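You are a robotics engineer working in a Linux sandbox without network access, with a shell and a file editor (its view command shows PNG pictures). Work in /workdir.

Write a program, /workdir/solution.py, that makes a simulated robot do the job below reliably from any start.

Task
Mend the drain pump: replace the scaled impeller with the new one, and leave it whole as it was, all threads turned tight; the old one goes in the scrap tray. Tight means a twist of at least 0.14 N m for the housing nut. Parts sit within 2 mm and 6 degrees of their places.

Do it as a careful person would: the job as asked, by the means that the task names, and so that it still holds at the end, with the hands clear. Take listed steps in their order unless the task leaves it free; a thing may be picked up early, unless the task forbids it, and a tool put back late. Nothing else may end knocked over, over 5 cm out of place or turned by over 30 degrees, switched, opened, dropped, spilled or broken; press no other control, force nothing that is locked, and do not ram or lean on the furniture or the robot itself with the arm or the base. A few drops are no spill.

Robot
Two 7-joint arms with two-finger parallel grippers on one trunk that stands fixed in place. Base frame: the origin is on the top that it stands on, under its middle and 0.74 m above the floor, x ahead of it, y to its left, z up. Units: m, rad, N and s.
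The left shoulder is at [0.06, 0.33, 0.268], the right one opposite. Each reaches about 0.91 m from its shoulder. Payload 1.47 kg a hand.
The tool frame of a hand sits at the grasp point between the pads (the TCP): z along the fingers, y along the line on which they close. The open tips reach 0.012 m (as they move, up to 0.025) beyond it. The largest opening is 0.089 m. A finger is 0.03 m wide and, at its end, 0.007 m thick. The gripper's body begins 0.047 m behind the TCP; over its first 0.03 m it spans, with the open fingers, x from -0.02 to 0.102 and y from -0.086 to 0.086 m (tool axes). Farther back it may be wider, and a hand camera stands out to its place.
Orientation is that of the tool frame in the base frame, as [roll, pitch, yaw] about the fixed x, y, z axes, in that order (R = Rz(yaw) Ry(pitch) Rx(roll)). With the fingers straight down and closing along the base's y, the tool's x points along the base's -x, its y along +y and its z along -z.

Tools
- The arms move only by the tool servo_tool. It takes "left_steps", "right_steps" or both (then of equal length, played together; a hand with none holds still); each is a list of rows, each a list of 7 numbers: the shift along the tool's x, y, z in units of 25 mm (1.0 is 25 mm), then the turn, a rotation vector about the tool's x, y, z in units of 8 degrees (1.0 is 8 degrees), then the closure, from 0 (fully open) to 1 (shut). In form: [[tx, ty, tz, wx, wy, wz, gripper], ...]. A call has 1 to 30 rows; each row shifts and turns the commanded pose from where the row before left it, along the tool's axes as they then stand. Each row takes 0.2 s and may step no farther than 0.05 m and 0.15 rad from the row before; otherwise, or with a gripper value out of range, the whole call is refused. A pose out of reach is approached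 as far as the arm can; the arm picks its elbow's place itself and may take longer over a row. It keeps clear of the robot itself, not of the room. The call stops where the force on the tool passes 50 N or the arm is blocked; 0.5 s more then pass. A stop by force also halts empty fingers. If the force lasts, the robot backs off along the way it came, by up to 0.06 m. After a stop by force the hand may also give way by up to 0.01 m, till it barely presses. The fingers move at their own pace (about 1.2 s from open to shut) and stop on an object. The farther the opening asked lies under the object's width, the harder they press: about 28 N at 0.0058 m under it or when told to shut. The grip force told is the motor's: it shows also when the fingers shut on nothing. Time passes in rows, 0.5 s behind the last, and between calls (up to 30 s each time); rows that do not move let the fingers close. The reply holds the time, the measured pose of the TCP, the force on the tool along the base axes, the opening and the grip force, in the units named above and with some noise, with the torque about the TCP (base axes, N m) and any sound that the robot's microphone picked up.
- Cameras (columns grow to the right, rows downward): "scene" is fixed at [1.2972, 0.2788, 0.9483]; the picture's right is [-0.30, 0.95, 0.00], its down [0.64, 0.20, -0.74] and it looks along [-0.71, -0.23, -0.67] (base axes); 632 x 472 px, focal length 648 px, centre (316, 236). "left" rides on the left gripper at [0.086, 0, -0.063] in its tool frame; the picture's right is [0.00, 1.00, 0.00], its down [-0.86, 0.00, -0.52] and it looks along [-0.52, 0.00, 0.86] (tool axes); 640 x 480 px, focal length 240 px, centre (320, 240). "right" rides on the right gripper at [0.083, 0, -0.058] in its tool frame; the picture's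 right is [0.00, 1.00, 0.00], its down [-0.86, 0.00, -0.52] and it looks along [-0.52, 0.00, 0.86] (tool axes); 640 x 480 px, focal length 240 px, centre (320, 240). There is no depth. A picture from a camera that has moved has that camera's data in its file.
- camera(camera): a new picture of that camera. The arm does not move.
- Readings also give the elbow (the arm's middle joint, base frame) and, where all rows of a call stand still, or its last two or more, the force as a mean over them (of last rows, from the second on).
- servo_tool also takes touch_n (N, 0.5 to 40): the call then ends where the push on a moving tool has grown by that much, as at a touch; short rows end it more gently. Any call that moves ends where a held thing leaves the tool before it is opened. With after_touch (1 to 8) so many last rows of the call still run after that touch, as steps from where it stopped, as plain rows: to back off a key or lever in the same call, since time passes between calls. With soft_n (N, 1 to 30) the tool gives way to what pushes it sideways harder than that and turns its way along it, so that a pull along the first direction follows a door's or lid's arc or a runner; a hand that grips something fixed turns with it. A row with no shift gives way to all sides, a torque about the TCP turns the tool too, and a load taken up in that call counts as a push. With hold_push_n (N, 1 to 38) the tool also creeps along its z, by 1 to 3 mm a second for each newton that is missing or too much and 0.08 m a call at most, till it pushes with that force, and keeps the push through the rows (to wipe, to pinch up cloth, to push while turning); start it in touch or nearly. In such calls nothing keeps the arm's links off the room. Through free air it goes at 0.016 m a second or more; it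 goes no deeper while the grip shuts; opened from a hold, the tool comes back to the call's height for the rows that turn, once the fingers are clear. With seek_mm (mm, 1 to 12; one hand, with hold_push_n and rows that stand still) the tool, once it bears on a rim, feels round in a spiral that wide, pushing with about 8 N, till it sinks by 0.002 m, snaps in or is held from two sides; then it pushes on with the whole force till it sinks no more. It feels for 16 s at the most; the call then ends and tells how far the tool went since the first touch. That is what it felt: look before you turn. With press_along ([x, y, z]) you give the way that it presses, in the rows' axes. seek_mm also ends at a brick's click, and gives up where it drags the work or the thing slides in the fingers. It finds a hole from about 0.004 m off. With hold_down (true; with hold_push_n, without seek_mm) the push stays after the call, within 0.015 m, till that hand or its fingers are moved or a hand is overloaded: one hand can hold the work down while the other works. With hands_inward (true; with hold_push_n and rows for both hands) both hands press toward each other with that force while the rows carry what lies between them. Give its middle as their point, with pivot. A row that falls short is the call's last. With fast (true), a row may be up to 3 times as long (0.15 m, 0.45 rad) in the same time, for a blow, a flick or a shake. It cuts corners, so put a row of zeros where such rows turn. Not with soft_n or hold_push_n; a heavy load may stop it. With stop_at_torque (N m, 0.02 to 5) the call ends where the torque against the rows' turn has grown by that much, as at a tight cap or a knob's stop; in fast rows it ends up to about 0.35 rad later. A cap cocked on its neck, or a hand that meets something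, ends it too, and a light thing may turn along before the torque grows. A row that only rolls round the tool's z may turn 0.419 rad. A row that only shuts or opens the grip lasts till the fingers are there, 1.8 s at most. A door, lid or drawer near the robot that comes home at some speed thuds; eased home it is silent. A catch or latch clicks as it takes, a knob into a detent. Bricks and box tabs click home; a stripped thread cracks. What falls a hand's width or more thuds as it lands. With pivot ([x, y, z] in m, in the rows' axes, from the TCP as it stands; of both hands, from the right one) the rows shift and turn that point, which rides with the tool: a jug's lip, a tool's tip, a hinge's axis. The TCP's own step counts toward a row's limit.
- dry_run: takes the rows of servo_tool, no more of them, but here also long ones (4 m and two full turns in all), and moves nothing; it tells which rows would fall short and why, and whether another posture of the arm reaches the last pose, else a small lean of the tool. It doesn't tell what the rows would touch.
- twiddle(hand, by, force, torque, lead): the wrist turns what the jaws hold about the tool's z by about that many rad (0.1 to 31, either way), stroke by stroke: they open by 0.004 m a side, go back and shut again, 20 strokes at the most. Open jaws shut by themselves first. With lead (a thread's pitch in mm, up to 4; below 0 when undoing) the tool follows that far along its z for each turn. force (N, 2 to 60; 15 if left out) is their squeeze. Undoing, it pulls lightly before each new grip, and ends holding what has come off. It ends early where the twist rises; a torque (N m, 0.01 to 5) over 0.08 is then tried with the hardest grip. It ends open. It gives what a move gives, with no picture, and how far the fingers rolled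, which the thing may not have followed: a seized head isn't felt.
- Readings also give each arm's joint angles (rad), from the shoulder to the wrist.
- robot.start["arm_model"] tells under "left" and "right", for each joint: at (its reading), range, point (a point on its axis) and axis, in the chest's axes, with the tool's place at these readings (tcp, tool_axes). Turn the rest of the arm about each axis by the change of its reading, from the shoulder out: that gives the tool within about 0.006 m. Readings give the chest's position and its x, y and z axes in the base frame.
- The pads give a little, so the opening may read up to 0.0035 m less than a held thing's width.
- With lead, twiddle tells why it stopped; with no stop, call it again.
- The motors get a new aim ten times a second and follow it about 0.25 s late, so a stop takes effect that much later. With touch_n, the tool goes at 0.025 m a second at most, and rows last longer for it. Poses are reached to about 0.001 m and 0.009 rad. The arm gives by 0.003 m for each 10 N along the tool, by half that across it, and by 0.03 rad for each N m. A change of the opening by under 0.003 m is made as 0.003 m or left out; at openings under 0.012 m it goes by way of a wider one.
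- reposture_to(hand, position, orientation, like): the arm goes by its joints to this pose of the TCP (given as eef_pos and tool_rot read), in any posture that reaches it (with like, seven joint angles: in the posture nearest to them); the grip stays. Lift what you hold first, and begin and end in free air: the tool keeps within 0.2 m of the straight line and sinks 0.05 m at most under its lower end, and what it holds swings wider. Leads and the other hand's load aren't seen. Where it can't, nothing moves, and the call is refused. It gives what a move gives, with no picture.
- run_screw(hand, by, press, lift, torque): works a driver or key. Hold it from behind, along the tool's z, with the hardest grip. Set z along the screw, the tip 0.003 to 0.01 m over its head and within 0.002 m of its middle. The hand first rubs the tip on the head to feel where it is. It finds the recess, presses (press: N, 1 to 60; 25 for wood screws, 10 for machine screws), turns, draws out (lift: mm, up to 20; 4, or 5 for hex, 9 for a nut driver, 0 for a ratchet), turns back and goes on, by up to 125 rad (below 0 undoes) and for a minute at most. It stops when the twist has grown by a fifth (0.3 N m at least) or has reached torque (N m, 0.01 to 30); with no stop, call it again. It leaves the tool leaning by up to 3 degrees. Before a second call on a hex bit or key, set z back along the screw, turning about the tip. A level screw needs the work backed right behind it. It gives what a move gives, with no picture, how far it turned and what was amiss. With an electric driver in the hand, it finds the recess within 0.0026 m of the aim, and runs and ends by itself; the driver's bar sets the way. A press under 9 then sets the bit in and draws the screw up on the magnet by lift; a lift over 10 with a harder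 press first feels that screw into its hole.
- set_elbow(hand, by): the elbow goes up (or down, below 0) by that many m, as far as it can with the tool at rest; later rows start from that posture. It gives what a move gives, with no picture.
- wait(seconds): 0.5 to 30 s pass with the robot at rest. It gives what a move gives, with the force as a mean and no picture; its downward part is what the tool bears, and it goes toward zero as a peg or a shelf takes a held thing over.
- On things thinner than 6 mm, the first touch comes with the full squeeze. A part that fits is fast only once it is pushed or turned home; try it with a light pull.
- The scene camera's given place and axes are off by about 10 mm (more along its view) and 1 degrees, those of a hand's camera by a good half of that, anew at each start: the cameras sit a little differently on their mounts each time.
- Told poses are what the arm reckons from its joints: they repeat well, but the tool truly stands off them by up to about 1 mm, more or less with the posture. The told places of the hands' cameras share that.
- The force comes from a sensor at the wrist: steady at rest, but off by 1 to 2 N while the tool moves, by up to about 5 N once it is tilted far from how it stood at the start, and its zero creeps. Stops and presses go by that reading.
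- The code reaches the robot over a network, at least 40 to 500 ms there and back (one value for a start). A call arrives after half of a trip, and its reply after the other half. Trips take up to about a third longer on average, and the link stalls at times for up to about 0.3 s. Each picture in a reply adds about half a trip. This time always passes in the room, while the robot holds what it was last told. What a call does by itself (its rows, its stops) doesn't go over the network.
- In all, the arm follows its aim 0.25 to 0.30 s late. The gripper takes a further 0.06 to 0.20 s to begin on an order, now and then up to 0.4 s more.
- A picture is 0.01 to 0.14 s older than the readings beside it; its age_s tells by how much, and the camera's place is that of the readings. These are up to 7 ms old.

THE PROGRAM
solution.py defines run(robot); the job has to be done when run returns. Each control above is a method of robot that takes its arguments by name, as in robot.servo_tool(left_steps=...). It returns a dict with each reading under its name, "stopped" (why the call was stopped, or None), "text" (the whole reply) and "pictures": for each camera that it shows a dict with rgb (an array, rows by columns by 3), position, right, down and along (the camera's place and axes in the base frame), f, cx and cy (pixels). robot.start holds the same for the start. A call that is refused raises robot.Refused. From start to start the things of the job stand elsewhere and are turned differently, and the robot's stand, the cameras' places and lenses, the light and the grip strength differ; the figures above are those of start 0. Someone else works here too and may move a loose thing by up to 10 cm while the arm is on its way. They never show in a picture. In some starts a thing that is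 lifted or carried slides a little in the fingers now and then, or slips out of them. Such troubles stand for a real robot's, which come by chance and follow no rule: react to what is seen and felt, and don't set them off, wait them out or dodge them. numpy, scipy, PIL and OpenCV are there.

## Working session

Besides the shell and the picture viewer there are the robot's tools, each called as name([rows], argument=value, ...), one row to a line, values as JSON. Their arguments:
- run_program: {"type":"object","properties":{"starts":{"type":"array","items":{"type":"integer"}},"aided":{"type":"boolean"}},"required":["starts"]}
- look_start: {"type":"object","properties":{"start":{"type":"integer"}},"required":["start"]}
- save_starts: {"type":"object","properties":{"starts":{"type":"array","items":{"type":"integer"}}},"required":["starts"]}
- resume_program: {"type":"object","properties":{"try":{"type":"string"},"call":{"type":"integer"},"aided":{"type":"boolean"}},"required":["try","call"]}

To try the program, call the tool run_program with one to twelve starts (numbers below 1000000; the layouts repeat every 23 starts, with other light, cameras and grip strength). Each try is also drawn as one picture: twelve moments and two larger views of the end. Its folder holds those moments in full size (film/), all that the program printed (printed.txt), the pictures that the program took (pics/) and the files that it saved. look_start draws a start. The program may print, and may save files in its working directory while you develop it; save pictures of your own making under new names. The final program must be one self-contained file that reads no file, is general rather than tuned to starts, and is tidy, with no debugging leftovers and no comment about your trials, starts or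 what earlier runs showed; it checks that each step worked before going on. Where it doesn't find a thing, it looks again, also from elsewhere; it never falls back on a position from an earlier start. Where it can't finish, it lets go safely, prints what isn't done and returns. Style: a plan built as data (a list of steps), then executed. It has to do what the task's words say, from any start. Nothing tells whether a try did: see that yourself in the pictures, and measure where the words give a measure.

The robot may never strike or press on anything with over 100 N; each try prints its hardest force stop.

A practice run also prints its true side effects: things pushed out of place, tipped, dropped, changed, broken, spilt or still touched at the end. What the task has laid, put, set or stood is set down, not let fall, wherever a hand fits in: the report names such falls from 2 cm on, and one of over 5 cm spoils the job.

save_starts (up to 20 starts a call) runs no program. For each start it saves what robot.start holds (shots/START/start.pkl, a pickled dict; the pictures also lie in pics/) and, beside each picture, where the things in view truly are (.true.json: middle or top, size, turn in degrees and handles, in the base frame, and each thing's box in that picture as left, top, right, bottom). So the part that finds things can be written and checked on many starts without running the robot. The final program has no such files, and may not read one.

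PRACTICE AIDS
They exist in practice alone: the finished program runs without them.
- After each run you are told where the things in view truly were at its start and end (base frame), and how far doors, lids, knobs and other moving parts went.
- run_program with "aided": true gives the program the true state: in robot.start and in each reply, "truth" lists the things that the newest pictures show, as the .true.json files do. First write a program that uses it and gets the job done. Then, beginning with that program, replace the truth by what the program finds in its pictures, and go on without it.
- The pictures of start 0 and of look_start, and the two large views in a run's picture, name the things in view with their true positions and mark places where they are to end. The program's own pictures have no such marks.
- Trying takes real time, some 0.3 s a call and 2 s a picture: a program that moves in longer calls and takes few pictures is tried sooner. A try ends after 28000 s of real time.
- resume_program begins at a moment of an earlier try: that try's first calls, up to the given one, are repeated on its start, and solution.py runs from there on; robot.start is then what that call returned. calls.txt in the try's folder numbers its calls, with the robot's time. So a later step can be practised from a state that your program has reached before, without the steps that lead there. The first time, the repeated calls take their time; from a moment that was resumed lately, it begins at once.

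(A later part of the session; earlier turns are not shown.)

```bash
cd /workdir; cat src/c_motion.py
```

```text
# ---------------------------------------------------------------------------- keeping clear

POLE = np.array([(-0.012 - 0.26 * (z - 0.1), 0.0, z, 0.028) for z in np.arange(0.12, 0.9, 0.025)]
                + [(x, 0.0, 0.112, 0.03) for x in np.arange(-0.07, 0.04, 0.021)])
POLE_FOOT = Thing("pole", np.zeros(3), 0.052, 0.09)
BASE_RADIUS, BASE_HEIGHT = 0.068, 0.3
ARM_MARGIN = 0.035            # the robot keeps its arms this far apart
FINGERTIP = 0.025             # beyond the TCP, with the jaws nearly shut
WIDEST = 0.0888
UNKNOWN_HEIGHT = 0.29         # what may stand on the table before it has been surveyed


def ball_gap(centres, balls):
    return (np.linalg.norm(centres[..., None, :] - balls[:, :3], axis=-1) - balls[:, 3]).min(-1)


def cylinder_gap(centres, thing):
    out = np.linalg.norm(centres[..., :2] - thing.foot[:2], axis=-1) - thing.radius
    over = centres[..., 2] - thing.foot[2] - thing.height
    return np.hypot(np.maximum(out, 0), np.maximum(over, 0)) + np.minimum(np.maximum(out, over), 0)


def leaflet_gap(centres, leaflet):
    """Distance from the wedge that the leaflet and its stand fill, less a margin."""
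    x, y, yaw = leaflet
    relative = centres - (x, y, 0.0)
    along, behind, z = relative @ heading(yaw), relative @ heading(yaw + np.pi / 2), relative[..., 2]
    slope = LEAFLET_DEPTH / LEAFLET_HEIGHT - np.tan(LEAFLET_LEAN)
    profile = np.max([z * np.sin(LEAFLET_LEAN) - behind * np.cos(LEAFLET_LEAN),
                      (behind - LEAFLET_DEPTH + slope * z) / np.hypot(1, slope), z - LEAFLET_HEIGHT], 0)
    beside = np.abs(along) - LEAFLET_WIDTH / 2
    return np.where((profile > 0) & (beside > 0), np.hypot(profile, beside), np.maximum(profile, beside)) - 0.015


def hand_balls(opening, kind):
    """Balls (x, y, z, radius; tool frame) that cover the wrist, the hand and the part it holds."""
    jaw = max(opening, kind.neck if kind else 0.0) / 2
    balls = [(0, 0, -0.21, 0.055), (0, 0, -0.16, 0.052), (0, 0, -0.1, 0.05), (0.072, 0, -0.078, 0.036)]
    for side in (-1, 1):
        balls += [(0, side * (0.03 + 0.46 * jaw), -0.085, 0.036), (0, side * (jaw + 0.016), -0.035, 0.022),
                  (0, side * (jaw + 0.006), -0.006, 0.017),
                  (0.008, side * (jaw + 0.003), 0.017, 0.008), (-0.008, side * (jaw + 0.003), 0.017, 0.008)]
    if kind:
        size = min(kind.radius, 0.018)
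        around = (kind.radius - size) * heading(np.arange(12) * np.pi / 6)
        balls += [(x, y, FINGERTIP + kind.pinch - size + 0.002, size) for x, y, _ in around]
    return np.array(balls, float)


class Room:
    """What is known to stand round the arms."""

    def __init__(self):
        self.arms = []
        self.table = None
        self.leaflet = None
        self.pump = None
        self.tray = None
        self.parts = []

    def other(self, arm):
        return self.arms[1 - self.arms.index(arm)]

    def things(self):
        loose = [part for part in self.parts if part.place == "table"]
        return [thing for thing in [self.pump, self.tray] + loose if thing is not None]

    def clearance(self, points, things):
        """How far points are from the pole, the leaflet and the given things."""
        gaps = [ball_gap(points, POLE)] + [cylinder_gap(points, thing) for thing in [POLE_FOOT, *things]]
        if self.leaflet is not None:
            gaps.append(leaflet_gap(points, self.leaflet))
        return np.min(gaps, 0)

    def gaps(self, arm, joints, opening, ignore=(), other_parked=True):
        """For each set of joint angles, the least gap between the arm and anything else."""
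        centres, radii = arm.balls(joints, opening)
        other = self.other(arm)
        other_centres, other_radii = other.balls((other.parking if other_parked else other.joints)[None], WIDEST)
        gaps = self.clearance(centres, [other.base] + [thing for thing in self.things() if thing not in ignore])
        gaps = np.minimum(gaps, ball_gap(centres, np.c_[other_centres[0], other_radii + ARM_MARGIN]))
        hand = slice(arm.LINK_BALLS, None)
        gaps[:, hand] = np.minimum(gaps[:, hand], cylinder_gap(centres[:, hand], arm.base))
        if self.table is None:
            gaps[:, hand] = np.minimum(gaps[:, hand], centres[:, hand, 2] - UNKNOWN_HEIGHT)
        return (gaps - radii).min(1)


# ---------------------------------------------------------------------------- the arms

SWIVELS = (0.0, -0.5, 0.5, -1.0)      # settings of the third joint, which swings the elbow aside
TRAVEL_HEIGHTS = np.arange(0.10, 0.43, 0.02)
DETOURS = np.vstack([size * heading(np.arange(8) * np.pi / 4) for size in (0.06, 0.14)])
PARKINGS = ((1.95, -0.95), (-2.2, -0.95))    # first joint and bearing of the hand
ROLL_ROW = 0.41
WIDEST_ROLL = 2.4
LEAN = 0.25                           # of the upper arm, outwards, while the hand is raised


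class Link:
    """The robot, with its latest readings."""

    def __init__(self, robot):
        self.robot = robot
        self.readings = robot.start

    def call(self, tool, **arguments):
        try:
            reply = getattr(self.robot, tool)(**arguments)
        except self.robot.Refused as refusal:
            raise Refusal(f"{tool} was refused: {refusal}") from None
        if "left_eef_pos" in reply:
            self.readings = reply
        return reply


class Arm:
    """One arm: its readings, its kinematics and its moves."""
    LINK_BALLS = 10

    def __init__(self, name, link, room):
        self.name, self.link, self.room = name, link, room
        start = link.robot.start
        model, chest = start["arm_model"][name], np.array(start["chest position"])
        self.zero = np.array(model["at"])
        self.limits = np.array(model["range"]).T
        self.pivots = np.array(model["point"]) + chest
        self.hinges = np.array(model["axis"]) / np.linalg.norm(model["axis"], axis=1, keepdims=True)
        self.zero_pose = np.array(model["tcp"]) + chest, np.array(model["tool_axes"]).T
        self.side = np.sign(self.hinges[0, 2])
        self.base = Thing(name + " base", at_height(self.pivots[0], 0.0), BASE_RADIUS, BASE_HEIGHT)
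        self.mount = np.zeros(6)
        self.opening = WIDEST
        self.hold = None
        self.aim = self.point, self.axes
        self.parking = self.raised(*PARKINGS[0]).joints
        self.parked = False
        self.calibrated = False

    def reading(self, key):
        return np.array(self.link.readings[f"{self.name}_{key}"], float)

    @property
    def point(self):
        return self.reading("eef_pos")

    @property
    def axes(self):
        return Rotation.from_euler("xyz", self.reading("tool_rot")).as_matrix()

    @property
    def joints(self):
        return self.reading("joint angles")

    @property
    def force(self):
        return self.reading("contact_force")

    @property
    def twist(self):
        return float(self.reading("torque")[2])

    def bearing(self, point):
        """A point's direction from the arm's base; it counts inwards from straight ahead."""
        return self.side * float(np.arctan2(*(point - self.base.foot)[1::-1]))

    def grips(self, kind):
        return abs(self.reading("gripper_width") - kind.neck) < 0.003

    # kinematics

    def forward(self, joints):
        """The joints' pivots and hinges and the tool's point and axes, for rows of joint angles."""
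        turn, shift = np.tile(np.eye(3), (len(joints), 1, 1)), np.zeros((len(joints), 3))
        pivots, hinges = [], []
        for pivot, hinge, angle in zip(self.pivots, self.hinges, (joints - self.zero).T):
            pivots.append(turn @ pivot + shift)
            hinges.append(turn @ hinge)
            turn = turn @ Rotation.from_rotvec(angle[:, None] * hinge).as_matrix()
            shift = pivots[-1] - turn @ pivot
        return np.stack(pivots, 1), np.stack(hinges, 1), turn @ self.zero_pose[0] + shift, turn @ self.zero_pose[1]

    def inverse(self, points, axes, seeds, keep_swivel=False):
        """Joint angles near the seeds for tool poses, and which of the poses they reach."""
        joints, free = np.array(seeds, float), [joint for joint in range(7) if joint != 2 or not keep_swivel]
        for _ in range(25):
            pivots, hinges, tool, tool_axes = self.forward(joints)
            error = np.c_[points - tool, 0.3 * Rotation.from_matrix(axes @ tool_axes.swapaxes(1, 2)).as_rotvec()]
            if np.abs(error).max() < 1e-4:
                break
            rates = np.concatenate([np.cross(hinges, tool[:, None] - pivots), 0.3 * hinges], 2)[:, free]
            step = np.linalg.solve(rates @ rates.swapaxes(1, 2) + 1e-4 * np.eye(len(free)), rates @ error[..., None])[..., 0]
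            joints[:, free] += step / np.maximum(1, np.abs(step).max(1, keepdims=True) / 0.4)
        joints[:, 6] = wrap(joints[:, 6])
        inside = ((joints > self.limits[0] + 0.02) & (joints < self.limits[1] - 0.02)).all(1)
        return joints, inside & (np.abs(error).max(1) < 1e-3) & (joints[:, 3] > 0.6)

    def seeds(self, points, axes, swivel):
        bearing = np.arctan2(*(points - self.base.foot).T[1::-1])
        seeds = np.tile([0.0, 0.0, swivel, 2.0, 0.0, 1.2, 0.0], (len(points), 1))
        seeds[:, 0] = self.side * bearing - 0.8 * swivel
        seeds[:, 6] = self.side * wrap(bearing - np.arctan2(axes[:, 1, 0], axes[:, 0, 0]))
        return seeds

    def balls(self, joints, opening):
        """Centres and radii of balls that cover the links, and then the hand."""
        pivots, hinges, tool, axes = self.forward(joints)
        shoulder, elbow, wrist = pivots[:, 1], pivots[:, 3], pivots[:, 5]
        links = [shoulder + 0.085 * self.side * hinges[:, 1], elbow - 0.06 * self.side * hinges[:, 3]]
        links += [shoulder + share * (elbow - shoulder) for share in (0.35, 0.7, 1.0)]
        links += [wrist - back * hinges[:, 4] * self.side for back in (0.34, 0.27, 0.2, 0.13, 0.065)]
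        hand = hand_balls(opening, self.hold and self.hold.part.kind)
        centres = [np.stack(links + [wrist], 1), tool[:, None] + hand[:, :3] @ axes.swapaxes(1, 2)]
        return np.concatenate(centres, 1), np.r_[[0.052] * (self.LINK_BALLS + 1), hand[:, 3]]

    def postures(self, poses, opening, ignore=(), rises=(0.03, 0.06, 0.1), least=0.004):
        """The postures, best first, that take one of the tool poses and can rise straight from it."""
        points, axes = (np.array(column) for column in zip(*poses))
        seeds = np.vstack([self.seeds(points, axes, swivel) for swivel in SWIVELS])
        points, axes = np.tile(points, (len(SWIVELS), 1)), np.tile(axes, (len(SWIVELS), 1, 1))
        joints, good = self.inverse(points, axes, seeds, keep_swivel=True)
        good &= (np.abs(joints[:, 6]) < 2.8) & (joints[:, 3] > 1.05) & (joints[:, 3] < 3.05)
        gaps = np.where(good, self.room.gaps(self, joints, opening, ignore), -1.0)
        for rise in rises:
            left = gaps > least
            if left.any():
                above, good = self.inverse(points[left] + rise * UP, axes[left], joints[left])
                gaps[left] = np.minimum(gaps[left], np.where(good, self.room.gaps(self, above, opening, ignore), -1.0))
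        cost = 3 * ramp(gaps, 0.03, 0.0) + 0.6 * np.abs(joints[:, 2]) + 4 * np.abs(axes[:, 2, 0])
        cost += 0.1 * joints[:, 6] ** 2 + 0.1 * np.abs(joints[:, 6] - self.joints[6])
        return [Posture(points[i], axes[i], joints[i]) for i in np.argsort(cost) if gaps[i] > least]

    def turning_room(self, point):
        """The upright posture at a nut that leaves most room to roll, and how far it may each way."""
        rolls = np.arange(-2.7, 2.71, 0.1)
        best, best_worth = (None, 0.0), 0.0
        for swivel in SWIVELS:
            points = point + np.array([0.0, 0.035, 0.07])[:, None] * UP
            axes = np.tile(pointing_down(self.side * self.bearing(point)), (3, 1, 1))
            joints, good = self.inverse(points, axes, self.seeds(points, axes, swivel), keep_swivel=True)
            rolled = np.repeat(joints[:, None], len(rolls), 1)
            rolled[..., 6] = rolls
            gaps = self.room.gaps(self, rolled.reshape(-1, 7), NUT.opening, [self.room.pump]).reshape(3, -1).min(0)
            spare = ndimage.distance_transform_edt(np.r_[0, gaps > 0.002, 0])[1:-1] * 0.1 - 0.1
            worth = (np.minimum(spare, WIDEST_ROLL) - 0.02 * np.abs(rolls) - 0.2 * abs(swivel)) * good.all()
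            middle = np.argmax(worth)
            if worth[middle] > best_worth:
                yaw = yaw_of(self.forward(rolled[0, [middle]])[3][0])
                best = Posture(point, pointing_down(yaw), rolled[0, middle]), float(min(spare[middle], WIDEST_ROLL))
                best_worth = worth[middle]
        return best

    # moves

    def row(self, shift=(0, 0, 0), turn=(0, 0, 0)):
        closure = 1 - self.opening / WIDEST
        return [float(value) for value in (*np.divide(shift, 0.025), *np.degrees(turn) / 8, closure)]

    def rows_through(self, points, axes):
        """Rows that take the aim through a series of tool poses."""
        froms = np.vstack([[self.aim[0]], points[:-1]]), np.vstack([[self.aim[1]], axes[:-1]])
        return [self.row((point - last) @ stand, Rotation.from_matrix(stand.T @ pose).as_rotvec())
                for point, pose, last, stand in zip(points, axes, *froms)]

    def line(self, point, axes=None, pace=0.03):
        """Rows that take the tool straight to a point, by at most pace each, while it turns to the axes."""
        here, now = self.aim
        turn = np.zeros(3) if axes is None else Rotation.from_matrix(now.T @ axes).as_rotvec()
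        count = int(max(np.linalg.norm(point - here) / pace, np.linalg.norm(turn) / 0.14)) + 1
        shares = np.arange(1, count + 1)[:, None] / count
        return self.rows_through(here + shares * (point - here), now @ Rotation.from_rotvec(shares * turn).as_matrix())

    def roll(self, angle, pace=ROLL_ROW):
        """Rows that turn the downward tool about itself; angles above zero undo a nut."""
        count = int(abs(angle) / pace) + 1
        return [self.row(turn=(0, 0, -angle / count))] * count

    def jaws(self, opening):
        self.opening = opening
        return [self.row()]

    def still(self):
        """Rows in which the arm catches up with its aim."""
        return [self.row()] * 2

    def play(self, rows, **guards):
        """Run rows. True where a guard ended them; any other stop is trouble."""
        for first in range(0, len(rows), 30):
            point, axes = self.aim
            for row in np.array(rows[first:first + 30]):
                point = point + axes @ row[:3] * 0.025
                axes = axes @ Rotation.from_rotvec(np.radians(row[3:6]) * 8).as_matrix()
            stop = self.send("servo_tool", (point, axes), **{self.name + "_steps": rows[first:first + 30]}, **guards)
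            if stop and (not guards or "blocked" in stop):
                raise Trouble(f"the {self.name} arm was {stop}")
            if stop:
                return True
        return False

    def send(self, tool, aim, **arguments):
        """Call a tool that moves the arm to a new aim; gives why it was stopped, if it was."""
        stop = self.link.call(tool, **arguments)["stopped"]
        lost = stop or "hold_push_n" in arguments or np.linalg.norm(aim[0] - self.point) > 0.004
        self.aim, self.parked = (self.point, self.axes) if lost else aim, False
        self.check_hold()
        return stop

    def check_hold(self):
        if self.hold and self.reading("gripper_width") < self.hold.part.kind.neck - 0.006:
            part, self.hold = self.hold.part, None
            part.foot, part.place = at_height(self.point, 0.0), "lost"
            raise Trouble(f"the {part.name} slipped out of the fingers")

    def release(self):
        self.hold = None
        self.play(self.jaws(min(WIDEST, max(self.opening, float(self.reading("gripper_width")) + 0.012))))

    def move(self, point, axes=None, pace=0.03, **guards):
        """Go straight to a pose. True where a guard ended the move."""
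        for _ in range(2):
            if self.play(self.line(point, axes, pace) + [self.row()], **guards):
                return True
            if np.linalg.norm(point - self.point) < 0.003:
                return False
        raise Trouble(f"the {self.name} arm falls short")

    def shift(self, shift, pace=0.03, **guards):
        return self.move(self.aim[0] + shift, pace=pace, **guards)

    def way_is_clear(self, stops):
        path = np.vstack([np.linspace(a, b, 16) for a, b in zip(stops, stops[1:])])
        gaps = self.room.gaps(self, path, self.opening, other_parked=False)
        heights = self.forward(path)[2][:, 2]
        return (gaps.min() > max(0.001, min(0.012, gaps[0] - 0.002, gaps[-1] - 0.002))
                and heights.min() > min(heights[0], heights[-1], 0.15) - 0.03)

    def swing(self, goal):
        """Go to joint angles, in arcs that are short enough to stay near their chords."""
        if np.abs(goal - self.joints).max() < 0.01:
            return
        count = int(np.abs(goal - self.joints)[:4].max() / 1.3) + 1
        for joints in np.linspace(self.joints, goal, count + 1)[1:]:
            steps = int(np.abs(joints - self.joints).sum() / 0.07) + 1
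            _, _, points, axes = self.forward(np.linspace(self.joints, joints, steps + 1)[1:])
            try:
                stop = self.send("reposture_to", (points[-1], axes[-1]), hand=self.name, position=points[-1].tolist(),
                                 orientation=Rotation.from_matrix(axes[-1]).as_euler("xyz").tolist(), like=joints.tolist())
            except Refusal:
                stop = self.play(self.rows_through(points, axes) + [self.row()])
            if stop:
                raise Trouble(f"the {self.name} arm was {stop}")

    def column(self, point, axes, seed):
        """The heights that the tool reaches from a point straight up, each with its joint angles."""
        heights = np.r_[point[2], TRAVEL_HEIGHTS[TRAVEL_HEIGHTS > point[2] + 0.01]]
        joints, good = self.inverse(np.array([at_height(point, height) for height in heights]),
                                    np.tile(axes, (len(heights), 1, 1)), np.tile(seed, (len(heights), 1)))
        count = max(1, int(np.cumprod(good).sum()))
        return list(zip(heights[:count], joints[:count]))

    def routes(self, point, goal):
        """Ways to a point over a posture, the plainest first: a height to rise to and joint angles to pass."""
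        here, legs = self.point, []
        columns = self.column(here, self.axes, self.joints), self.column(point, goal.axes, goal.joints)
        for level in sorted({height for column in columns for height, _ in column}):
            (height, first), (_, last) = ([column[0], *(stop for stop in column if stop[0] <= level)][-1]
                                          for column in columns)
            legs.append((height, first, last))
            yield height, [first, last]
        for height, first, last in legs:
            yield height, [first, self.raised(first[0], self.bearing(here), first[6]).joints,
                           self.raised(last[0], self.bearing(point), last[6]).joints, last]
        for height, first, last in legs[1::2]:
            _, _, middle, axes = self.forward((first + last)[None] / 2)
            vias, good = self.inverse(middle + DETOURS, np.repeat(axes, len(DETOURS), 0),
                                      np.tile((first + last) / 2, (len(DETOURS), 1)))
            for via in vias[good]:
                for roll in (via[6], first[6], last[6]):
                    yield height, [first, np.r_[via[:6], roll], last]

    def travel(self, goals, rise=0.0):
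        """Rise, swing over and come down to some way above the first posture that has a clear way; gives it."""
        for goal in goals[:5]:
            point = goal.point + rise * UP
            for height, stops in self.routes(point, goal):
                if self.way_is_clear(stops):
                    if height > self.point[2] + 0.002:
                        self.move(at_height(self.aim[0], height))
                    for stop in stops[1:]:
                        self.swing(stop)
                    if np.linalg.norm(point - self.aim[0]) + np.abs(goal.axes - self.aim[1]).max() > 0.001:
                        self.move(point, goal.axes)
                    return goal
        raise Trouble(f"the {self.name} arm has no clear way")

    def raised(self, shoulder, bearing, roll=0.0):
        """The posture with the forearm level and the hand high over the table, pointing down."""
        lean, swivel = -np.copysign(LEAN, shoulder), bearing - shoulder
        joints = np.array([[shoulder, lean, swivel, 1.57 - lean * np.cos(swivel), 0.0, 1.57, roll]])
        for _ in range(5):
            _, hinges, point, axes = self.forward(joints)
            fingers = axes[0, :, 2]
            joints[0, 4:6] += np.linalg.lstsq(np.cross(hinges[0, 4:6], fingers).T, -UP - fingers, rcond=None)[0]
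        return Posture(point[0], axes[0], joints[0])

    def park(self):
        """Stand aside, with the shoulder's bulge turned away from the middle of the table."""
        if self.parked:
            return
        for shoulder, bearing in PARKINGS:
            try:
                self.travel([self.raised(shoulder, bearing)])
            except Trouble:
                continue
            self.parking, self.parked = self.joints, True
            return
        raise Trouble(f"the {self.name} arm cannot stand aside")

    def look(self):
        picture = self.link.call("camera", camera=self.name)["pictures"][self.name]
        if self.room.table is None:
            return View(picture, self.mount)
        return View(picture, self.mount, GRID[::4, ::4][self.room.table[::4, ::4] > 1.5])
```

```bash
cd /workdir; cat src/d_job.py
```

```text
# ---------------------------------------------------------------------------- the job

HOVER = 0.055
UPRIGHT = (0.0,)
ANY_TILT = tuple(np.radians([0, -10, 10, -20, 20]))
SWEEPS = ((-1.5, -0.7, 0.1, 0.75, 1.3), (-1.1, -0.3, 0.45, 1.05, 1.45))
ATTEMPTS = 6


class Job:
    """The steps of the job. Each one starts from the known state, so it can be tried again."""

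    def __init__(self, robot):
        self.room, link = Room(), Link(robot)
        self.arms = self.room.arms = [Arm(name, link, self.room) for name in ("left", "right")]
        self.worker = None
        self.views = []
        self.parts = {}
        self.kept_free = {}

    def use(self, arm):
        self.room.other(arm).park()
        return arm

    # finding out how things stand

    def sweep(self, bearings):
        """Take pictures of the table with each hand in turn, from high above it."""
        arms = sorted(self.arms, key=lambda arm: arm.side * arm.point[1])
        shoulders = {arm: np.clip(arm.joints[0], -1.6, 1.4) for arm in arms}
        for arm in arms:
            arm.travel([arm.raised(shoulders[arm], -0.7)])
        for arm in arms:
            for bearing in bearings:
                arm.travel([arm.raised(shoulders[arm], bearing)])
                self.views.append(arm.look())
            arm.travel([arm.raised(shoulders[arm], -0.7)])

    def read_views(self):
        """Map the table and what stands on it from the sweeps' pictures; gives the new impeller's foot."""
        table = map_table(self.views)
        if self.room.pump is None:
            middle, bearing, score = spot_pump(self.views, table)
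            if score < 1.0:
                raise Trouble("the pump is not in sight")
            pump = Thing("pump", middle, 0.078, 0.112, bearing + np.pi)
        else:
            pump = self.room.pump
        elsewhere = on_table(table) & (distance_map(pump.foot) > 0.09)
        tray, tray_sure = peak(tray_score(self.views) * elsewhere)
        impeller, impeller_sure = peak(impeller_score(self.views) * elsewhere)
        leaflet = spot_leaflet(table, pump.foot)
        if tray_sure < 1.5 or impeller_sure < 0.6 or leaflet is None:
            raise Trouble("the scrap tray, the new impeller or the leaflet is not in sight")
        self.room.table, self.room.pump, self.room.leaflet = table, pump, leaflet
        self.room.tray = Thing("scrap tray", tray, 0.076, 0.025)
        return impeller

    def survey(self):
        self.sweep(SWEEPS[bool(self.views)])
        self.read_views()

    def viewpoints(self, arm, point, height):
        """Postures from which the hand's camera has the point clear of the fingers."""
        poses = [(at_height(point, height) - 0.045 * heading(yaw), pointing_down(yaw)) for yaw in YAWS]
        return arm.postures(poses, arm.opening, rises=())

    def calibrate_on_pump(self, arm):
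        pump, views, yaws = self.room.pump, [], []
        self.use(arm)
        for height in (0.2, 0.16, 0.16, 0.19, 0.17, 0.18):
            postures = self.viewpoints(arm, pump.foot, height)
            if not postures:
                continue
            postures.sort(key=lambda posture: -min([1.0] + [abs(wrap(yaw_of(posture.axes) - yaw)) for yaw in yaws]))
            yaws.append(yaw_of(arm.travel(postures).axes))
            views.append(arm.look())
            fit = len(views) >= 4 and calibrate(views, pump.foot, pump.yaw, 0.02)
            if fit:
                arm.mount[:], pump.foot, pump.yaw = fit
                arm.calibrated = True
                return
        raise Trouble(f"the {arm.name} hand has no good view of the nuts")

    def measure(self):
        """Choose the working arm, set both cameras right and list the parts."""
        pump = self.room.pump
        grips = nut_seats(pump.foot, pump.yaw) + (NUT.pinch + FINGERTIP) * UP

        def fitness(arm):
            turning_room = min(arm.turning_room(grip)[1] for grip in grips)
            shoulder_room = float(self.room.clearance(arm.pivots[1], []))
            return min(turning_room, 1.2) + 4 * min(shoulder_room, 0.16) - abs(apart(arm.base.foot, pump.foot) - 0.4)

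        self.worker = max(self.arms, key=fitness)
        for arm in (self.room.other(self.worker), self.worker):
            if not arm.calibrated:
                self.calibrate_on_pump(arm)
        impeller = self.read_views()

        def add(name, kind, locator, place, yaw=0.0):
            home = at_height(place, kind.seat)
            self.parts[name] = Part(name, home, kind.radius, kind.height, yaw, kind, locator, home, yaw)
            return self.parts[name]

        for name, seat in zip(NUTS, nut_seats(pump.foot, pump.yaw)):
            add(name, NUT, locate_nut, seat)
        add("scaled impeller", IMPELLER, locate_scaled, pump.foot)
        new = add("new impeller", IMPELLER, locate_impeller, pump.foot, pump.yaw + np.pi / 6)
        new.foot, new.place = impeller, "table"
        housing = add("housing", HOUSING, locate_housing, pump.foot, pump.yaw)
        housing.grip_yaws = [yaw for yaw in np.radians([0, 120, -120]) if self.grips(
            self.worker, housing, yaws=[housing.yaw + yaw])]
        self.room.parts = list(self.parts.values())
        for part, takers in ((housing, [self.worker]), (new, self.arms)):
            spot = self.free_spot(part, takers)
            if spot is not None:
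                self.kept_free[part.kind] = Thing("spot", spot, max(part.radius, 0.04), 0.0)

    def locate(self, view, part, foot, reach, yaw=None):
        twins = [each.foot for each in self.room.things() if each is not part and each.name in NUTS]
        return part.locator(view, Area(foot, reach, twins if part.kind is NUT else [], yaw))

    def find(self, arm, part):
        """Measure where a part stands, from above where it was."""
        view = arm.look()
        found = self.locate(view, part, part.foot, 0.015, part.yaw) or self.locate(view, part, part.foot, 0.13)
        if not found:
            part.place = "lost"
            raise Trouble(f"the {part.name} is not where it was")
        part.foot, part.yaw = found

    def search(self, part):
        """Look for a part from above where it was last seen, and then from all round there."""
        for point in [part.foot, *(part.foot + 0.14 * heading(np.arange(6) * np.pi / 3))]:
            for arm in (self.worker, self.room.other(self.worker)):
                postures = self.viewpoints(arm, point, 0.17)
                if postures:
                    self.use(arm).travel(postures)
                    found = self.locate(arm.look(), part, point, 0.13)
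                    if found:
                        (part.foot, part.yaw), part.place = found, "table"
                        return
                    break
        raise Trouble(f"the {part.name} cannot be found")

    # picking up and setting down

    def grips(self, arm, part, foot=None, yaws=None, tilts=UPRIGHT):
        """The postures, best first, in which an arm's fingers are round a part's neck."""
        foot = part.foot if foot is None else foot
        yaws = part.yaw + np.array(part.grip_yaws) if yaws is None else yaws
        poses = []
        for tilt in tilts:
            tips = foot + (part.kind.pinch + 0.015 * abs(np.sin(tilt))) * UP
            poses += [(tips - FINGERTIP * axes[:, 2], axes) for axes in (pointing_down(yaw, tilt) for yaw in yaws)]
        bearers = [thing for thing in (self.room.pump, self.room.tray) if foot[2] > 0.002
                   and apart(thing.foot, foot) < thing.radius]
        return arm.postures(poses, part.kind.opening, [part] + bearers)

    def grasp(self, arm, part, point):
        """From above a part, come down round it and shut the jaws."""
        if arm.move(point, touch_n=6):
            raise Trouble(f"the fingers met something on their way down to the {part.name}")
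        arm.play(arm.jaws(0.0))
        if not arm.grips(part.kind):
            raise Trouble(f"the {part.name} is not between the fingers")

    def note_hold(self, arm, part):
        """Note how a gripped part sits in the jaws, which centre it between them."""
        offset = arm.axes.T @ (part.foot - arm.point) * (1, 0, 1)
        arm.hold = Hold(part, offset, part.yaw - yaw_of(arm.axes), tilt_of(arm.axes))
        part.place = "hand"

    def pick(self, arm, part, grips):
        self.use(arm).opening = part.kind.opening
        grip = arm.travel(grips, HOVER)
        if part.place == "table":
            self.find(arm, part)
            yaw = yaw_of(grip.axes)
            grips = self.grips(arm, part, yaws=[yaw], tilts=[tilt_of(grip.axes)])
            if not grips or apart(grips[0].point, grip.point) > 0.02:
                raise Trouble(f"the {part.name} has been moved")
            grip = grips[0]
            arm.move(grip.point + HOVER * UP, grip.axes)
        self.grasp(arm, part, grip.point)
        self.note_hold(arm, part)
        if arm.shift(HOVER * UP, touch_n=20):
            part.place = "pump" if part.foot[2] > 0.03 else "table"
            arm.release()
            raise Trouble(f"the {part.name} is stuck")

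    def take(self, arm, part):
        """Get a part upright into an arm's jaws, by way of a free spot where it cannot be had so."""
        for holder in self.arms:
            if holder.hold and (holder is not arm or holder.hold.part is not part or abs(holder.hold.tilt) > 0.05):
                self.lay_down(holder, arm)
        if part.place == "lost":
            self.search(part)
        if part.place != "hand" and not self.grips(arm, part):
            options = [(each, self.grips(each, part, tilts=ANY_TILT)) for each in (arm, self.room.other(arm))]
            options = [(each, grips) for each, grips in options if grips]
            if not options:
                raise Trouble(f"the {part.name} is out of reach")
            helper, grips = min(options, key=lambda option: round(abs(tilt_of(option[1][0].axes)), 2))
            self.pick(helper, part, grips)
            self.lay_down(helper, arm)
        if part.place != "hand":
            grips = self.grips(arm, part)
            if not grips:
                raise Trouble(f"the {part.name} is out of reach")
            self.pick(arm, part, grips)

    def free_spot(self, part, takers):
        """A bare, open spot near the pump where all the takers have room to grip a part, or None."""
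        room, outline = max(part.radius + 0.006, 0.045), on_table(self.room.table > 1.5)
        free = (ring_mean((self.room.table > 1.5) | ~outline, room) > 0.99) & (ring_mean(outline, 0.055) > 0.99)
        kept = [spot for kind, spot in self.kept_free.items() if kind is not part.kind]
        for thing in self.room.things() + kept:
            free &= distance_map(thing.foot) > thing.radius + room
        spots = GRID[::4, ::4][free[::4, ::4]]
        headroom = self.room.clearance(spots + 0.15 * UP, [arm.base for arm in self.arms])
        inland = ndimage.distance_transform_edt(outline)[::4, ::4][free[::4, ::4]] * CELL
        cost = distance_map(self.room.pump.foot, spots) + 0.3 * ramp(headroom, 0.2, 0.06)
        cost += 0.08 * ramp(inland, 0.12, 0.05) + 0.3 * ramp(spots[:, 0], 0.1, -0.05)
        for spot in spots[np.argsort(cost)]:
            if all(0.2 < apart(spot, arm.base.foot) < 0.66 and abs(arm.bearing(spot)) < 2.0 for arm in takers):
                choices = ({round(yaw_of(grip.axes), 2) for grip in self.grips(arm, part, spot, YAWS[::2])}
                           for arm in takers)
                if all(len(yaws) >= 5 for yaws in choices):
                    return spot
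        return None

    def lay_down(self, arm, *takers):
        """Set what an arm holds on a free spot, from where it and the takers can pick it up."""
        part = arm.hold.part
        spot = self.free_spot(part, {arm, *takers})
        grips = spot is not None and self.grips(arm, part, spot, YAWS, [arm.hold.tilt])
        if not grips:
            raise Trouble(f"there is no free spot for the {part.name}")
        self.set_down(arm, spot, grips, "table")

    def carry(self, arm, foot, grips, rise):
        """Bring the held part to some way above a place; gives the tool's point for it to be there."""
        goals = [Posture(foot - grip.axes @ arm.hold.offset, grip.axes, grip.joints) for grip in grips]
        return self.use(arm).travel(goals, rise).point

    def lower(self, arm, point, gently=0.012, beyond=0.004):
        """Come down until the held part touches something; gives how far above the point that was."""
        rows = arm.line(point + gently * UP, pace=0.005)
        rows += [arm.row(shift=-0.0012 * UP @ arm.aim[1])] * round((gently + beyond) / 0.0012)
        arm.play(rows + arm.still(), touch_n=3.5)
        return arm.point[2] - point[2]

    def let_go(self, arm, place):
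        hold = arm.hold
        part = hold.part
        part.yaw, part.place = yaw_of(arm.axes) + hold.yaw, place
        part.foot = at_height(arm.point + arm.axes @ hold.offset, {"pump": part.kind.seat, "tray": TRAY_FLOOR}.get(place, 0))
        arm.release()
        arm.shift(HOVER * UP)

    def set_down(self, arm, foot, grips, place):
        if self.lower(arm, self.carry(arm, foot, grips, HOVER)) > 0.015:
            raise Trouble(f"something is in the way under the {arm.hold.part.name}")
        self.let_go(arm, place)

    def insert(self, part, foot, grips, slack):
        """Lower the held part onto its stud, studs or shaft, feeling round for them if it bears on a tip."""
        arm, depth = self.worker, part.kind.guide - foot[2]
        point = self.carry(arm, foot, grips, depth + 0.02)
        self.lower(arm, point, depth + 0.005)
        for turn in (0.0, 0.03, -0.06) if part.kind is HOUSING else (0.0,):
            if arm.point[2] > point[2] + slack:
                if turn:
                    arm.play(arm.roll(turn) + arm.still())
                arm.play(arm.still(), hold_push_n=8, seek_mm=4)
        if arm.point[2] > point[2] + slack:
            arm.shift((depth + 0.02) * UP)
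            self.lay_down(arm)
            raise Trouble(f"the {part.name} did not go all the way down")

    # the steps

    def lay_aside(self, part):
        if part.place != "table":
            self.take(self.worker, part)
            self.lay_down(self.worker)

    def tray_grips(self, arm, part):
        """A place on the tray's floor where an arm can lay a part, with the postures for it, or None."""
        middle = at_height(self.room.tray.foot, TRAY_FLOOR)
        outward = (middle - arm.base.foot) / apart(middle, arm.base.foot) * (1, 1, 0)
        for tilts in (UPRIGHT, ANY_TILT):
            for foot in (middle, middle + 0.01 * outward, middle - 0.01 * outward):
                grips = self.grips(arm, part, foot, YAWS, tilts)
                if grips:
                    return foot, grips
        return None

    def scrap(self, part):
        tray = self.room.tray
        arms = [arm for arm in (self.worker, self.room.other(self.worker)) if self.tray_grips(arm, part)]
        if not arms:
            raise Trouble("the scrap tray is out of reach")
        arm = arms[0]
        self.take(arm, part)
        self.room.pump.height = 0.088
        foot, grips = self.tray_grips(arm, part)
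        self.carry(arm, foot, grips, 0.1)
        found = locate_tray(arm.look(), Area(tray.foot, 0.12))
        if not found or apart(found[0], tray.foot) > 0.02:
            tray.foot = found[0] if found else tray.foot
            raise Trouble("the scrap tray is not where it was")
        foot, tray.foot = foot + found[0] - tray.foot, found[0]
        self.set_down(arm, foot, grips, "tray")

    def seat(self, part):
        """Lower the new impeller onto its shaft, or the housing onto its studs."""
        arm = self.worker
        self.take(arm, part)
        turns = np.arange(6) * np.pi / 3 if part.kind is IMPELLER else np.zeros(1)
        grips = self.grips(arm, part, part.home, part.home_yaw + turns - arm.hold.yaw)
        if not grips:
            self.lay_down(arm)
            raise Trouble(f"the {part.name} cannot be seated as it is held")
        self.insert(part, part.home, grips, 0.002)
        self.let_go(arm, "pump")
        self.room.pump.height = 0.112 if part.kind is HOUSING else 0.088

    def turning_place(self, nut):
        posture, span = self.worker.turning_room(nut.home + (NUT.pinch + FINGERTIP) * UP)
        if posture is None:
            raise Trouble(f"there is no room to turn the {nut.name}")
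        return posture, span

    def regrip(self, nut, posture, roll):
        """With open jaws round a nut on its stud, roll to so far from a posture; then shut them."""
        arm = self.worker
        yaw = yaw_of(posture.axes)
        rows = arm.jaws(NUT.opening) + arm.line(posture.point, pointing_down(yaw_of(arm.aim[1])))
        arm.play(rows + arm.roll(roll - wrap(yaw_of(arm.aim[1]) - yaw)) + [arm.row()])
        rest = arm.twist
        arm.play(arm.jaws(0.0))
        if not arm.grips(NUT):
            raise Trouble(f"the {nut.name} is not between the fingers")
        return rest

    def reach_nut(self, nut, posture):
        arm = self.use(self.worker)
        arm.opening = NUT.opening
        arm.travel([posture], 0.035)
        if arm.move(posture.point, touch_n=6):
            raise Trouble(f"the fingers met something on their way down to the {nut.name}")

    def stroke(self, nut, angle, pace=ROLL_ROW, **guards):
        """Turn the gripped nut, leading it along its thread. True where a guard ended the turn."""
        arm = self.worker
        wrist, yaw = arm.joints[6], yaw_of(arm.axes)
        lead = [arm.row(shift=(0, 0, -angle * PITCH / (2 * np.pi)))]
        stopped = arm.play(lead + arm.roll(angle, pace) + arm.still(), **guards)
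        roughly = arm.side * (wrist - arm.joints[6])
        nut.turned += roughly + wrap(yaw_of(arm.axes) - yaw - roughly)
        return stopped

    def unscrew(self, nut):
        if nut.place != "pump":
            return
        arm = self.worker
        posture, span = self.turning_place(nut)
        self.reach_nut(nut, posture)
        for _ in range(int(1.6 * THREAD_TURN / (2 * span)) + 1):
            self.regrip(nut, posture, -span)
            self.stroke(nut, 2 * span)
            if nut.turned > THREAD_TURN - 2 and not arm.shift(0.005 * UP, pace=0.0008, touch_n=4):
                nut.foot = nut.home + (THREAD_TURN / (2 * np.pi) * PITCH + 0.005) * UP
                self.note_hold(arm, nut)
                arm.shift(0.04 * UP)
                return
        raise Trouble(f"the {nut.name} does not come off")

    def start_nut(self, nut, posture, span):
        """Set a nut on its stud, down to where the thread begins, and turn it in."""
        arm = self.worker
        self.take(arm, nut)
        self.insert(nut, nut.home + THREAD_TURN / (2 * np.pi) * PITCH * UP, [posture], 0.003)
        arm.hold, nut.place, nut.foot, nut.turned = None, "pump", nut.home, THREAD_TURN
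        self.stroke(nut, -span)

    def tighten(self, nut, posture):
        """Turn a nut on in small steps until it is tight; gives the greatest twist that it took."""
        rest, twist = self.regrip(nut, posture, 0.4), 0.0
        for step in range(16):
            self.stroke(nut, -0.05)
            twist = max(twist, self.worker.twist - rest)
            if twist > TIGHT + 0.03 or (step > 5 and twist < 0.04):
                break
        return twist

    def screw_on(self, nut):
        posture, span = self.turning_place(nut)
        if nut.place == "pump":
            self.reach_nut(nut, posture)
        else:
            self.start_nut(nut, posture, span)
        wanted = TIGHT + 0.03
        for _ in range(int(1.6 * THREAD_TURN / (2 * span)) + 5):
            self.regrip(nut, posture, span)
            if nut.turned > 5:
                stopped = self.stroke(nut, -min(2 * span, nut.turned - 3), stop_at_torque=0.12)
            else:
                stopped = self.stroke(nut, -2 * span, 0.1, stop_at_torque=0.08)
            if stopped:
                twist = self.tighten(nut, posture)
                if twist > wanted:
                    self.worker.release()
                    self.worker.shift(0.04 * UP)
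                    return
                if twist > TIGHT:
                    wanted = max(wanted - 0.01, TIGHT + 0.01)
        raise Trouble(f"the {nut.name} does not come tight")

    def withdraw(self):
        for arm in self.arms:
            arm.park()

    # when a step goes wrong

    def back_off(self):
        """Raise a hand that is down among the things, opening it first unless it carries a part."""
        for arm in self.arms:
            if arm.point[2] < 0.15:
                if not arm.hold:
                    arm.release()
                arm.shift(0.05 * UP, touch_n=15)

    def attempt(self, step, *arguments):
        """Run a step, again after trouble. True once it has worked."""
        for tries in range(ATTEMPTS):
            try:
                if tries:
                    self.back_off()
                step(self, *arguments)
                return True
            except Trouble as trouble:
                print(f"  {trouble}")
        return False

    def give_up(self):
        self.back_off()
        for arm in self.arms:
            if arm.hold:
                self.lay_down(arm)
        self.withdraw()


NUTS = ("first nut", "second nut", "third nut")
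PLAN = [
    ("survey the table", Job.survey),
    ("measure the pump", Job.measure),
    *[step for nut in NUTS for step in ((f"unscrew the {nut}", Job.unscrew, nut),
                                        (f"lay the {nut} aside", Job.lay_aside, nut))],
    ("lift the housing off and lay it aside", Job.lay_aside, "housing"),
    ("put the scaled impeller in the scrap tray", Job.scrap, "scaled impeller"),
    ("set the new impeller on the shaft", Job.seat, "new impeller"),
    ("set the housing on the studs", Job.seat, "housing"),
    *[(f"screw the {nut} on tight", Job.screw_on, nut) for nut in NUTS],
    ("take the hands away", Job.withdraw),
]


def run(robot):
    job = Job(robot)
    for done, (title, step, *names) in enumerate(PLAN):
        print(title)
        if not job.attempt(step, *(job.parts[name] for name in names)):
            job.attempt(Job.give_up)
            print("Not done: " + "; ".join(title for title, *_ in PLAN[done:]))
            return
    print("The pump is mended.")
```

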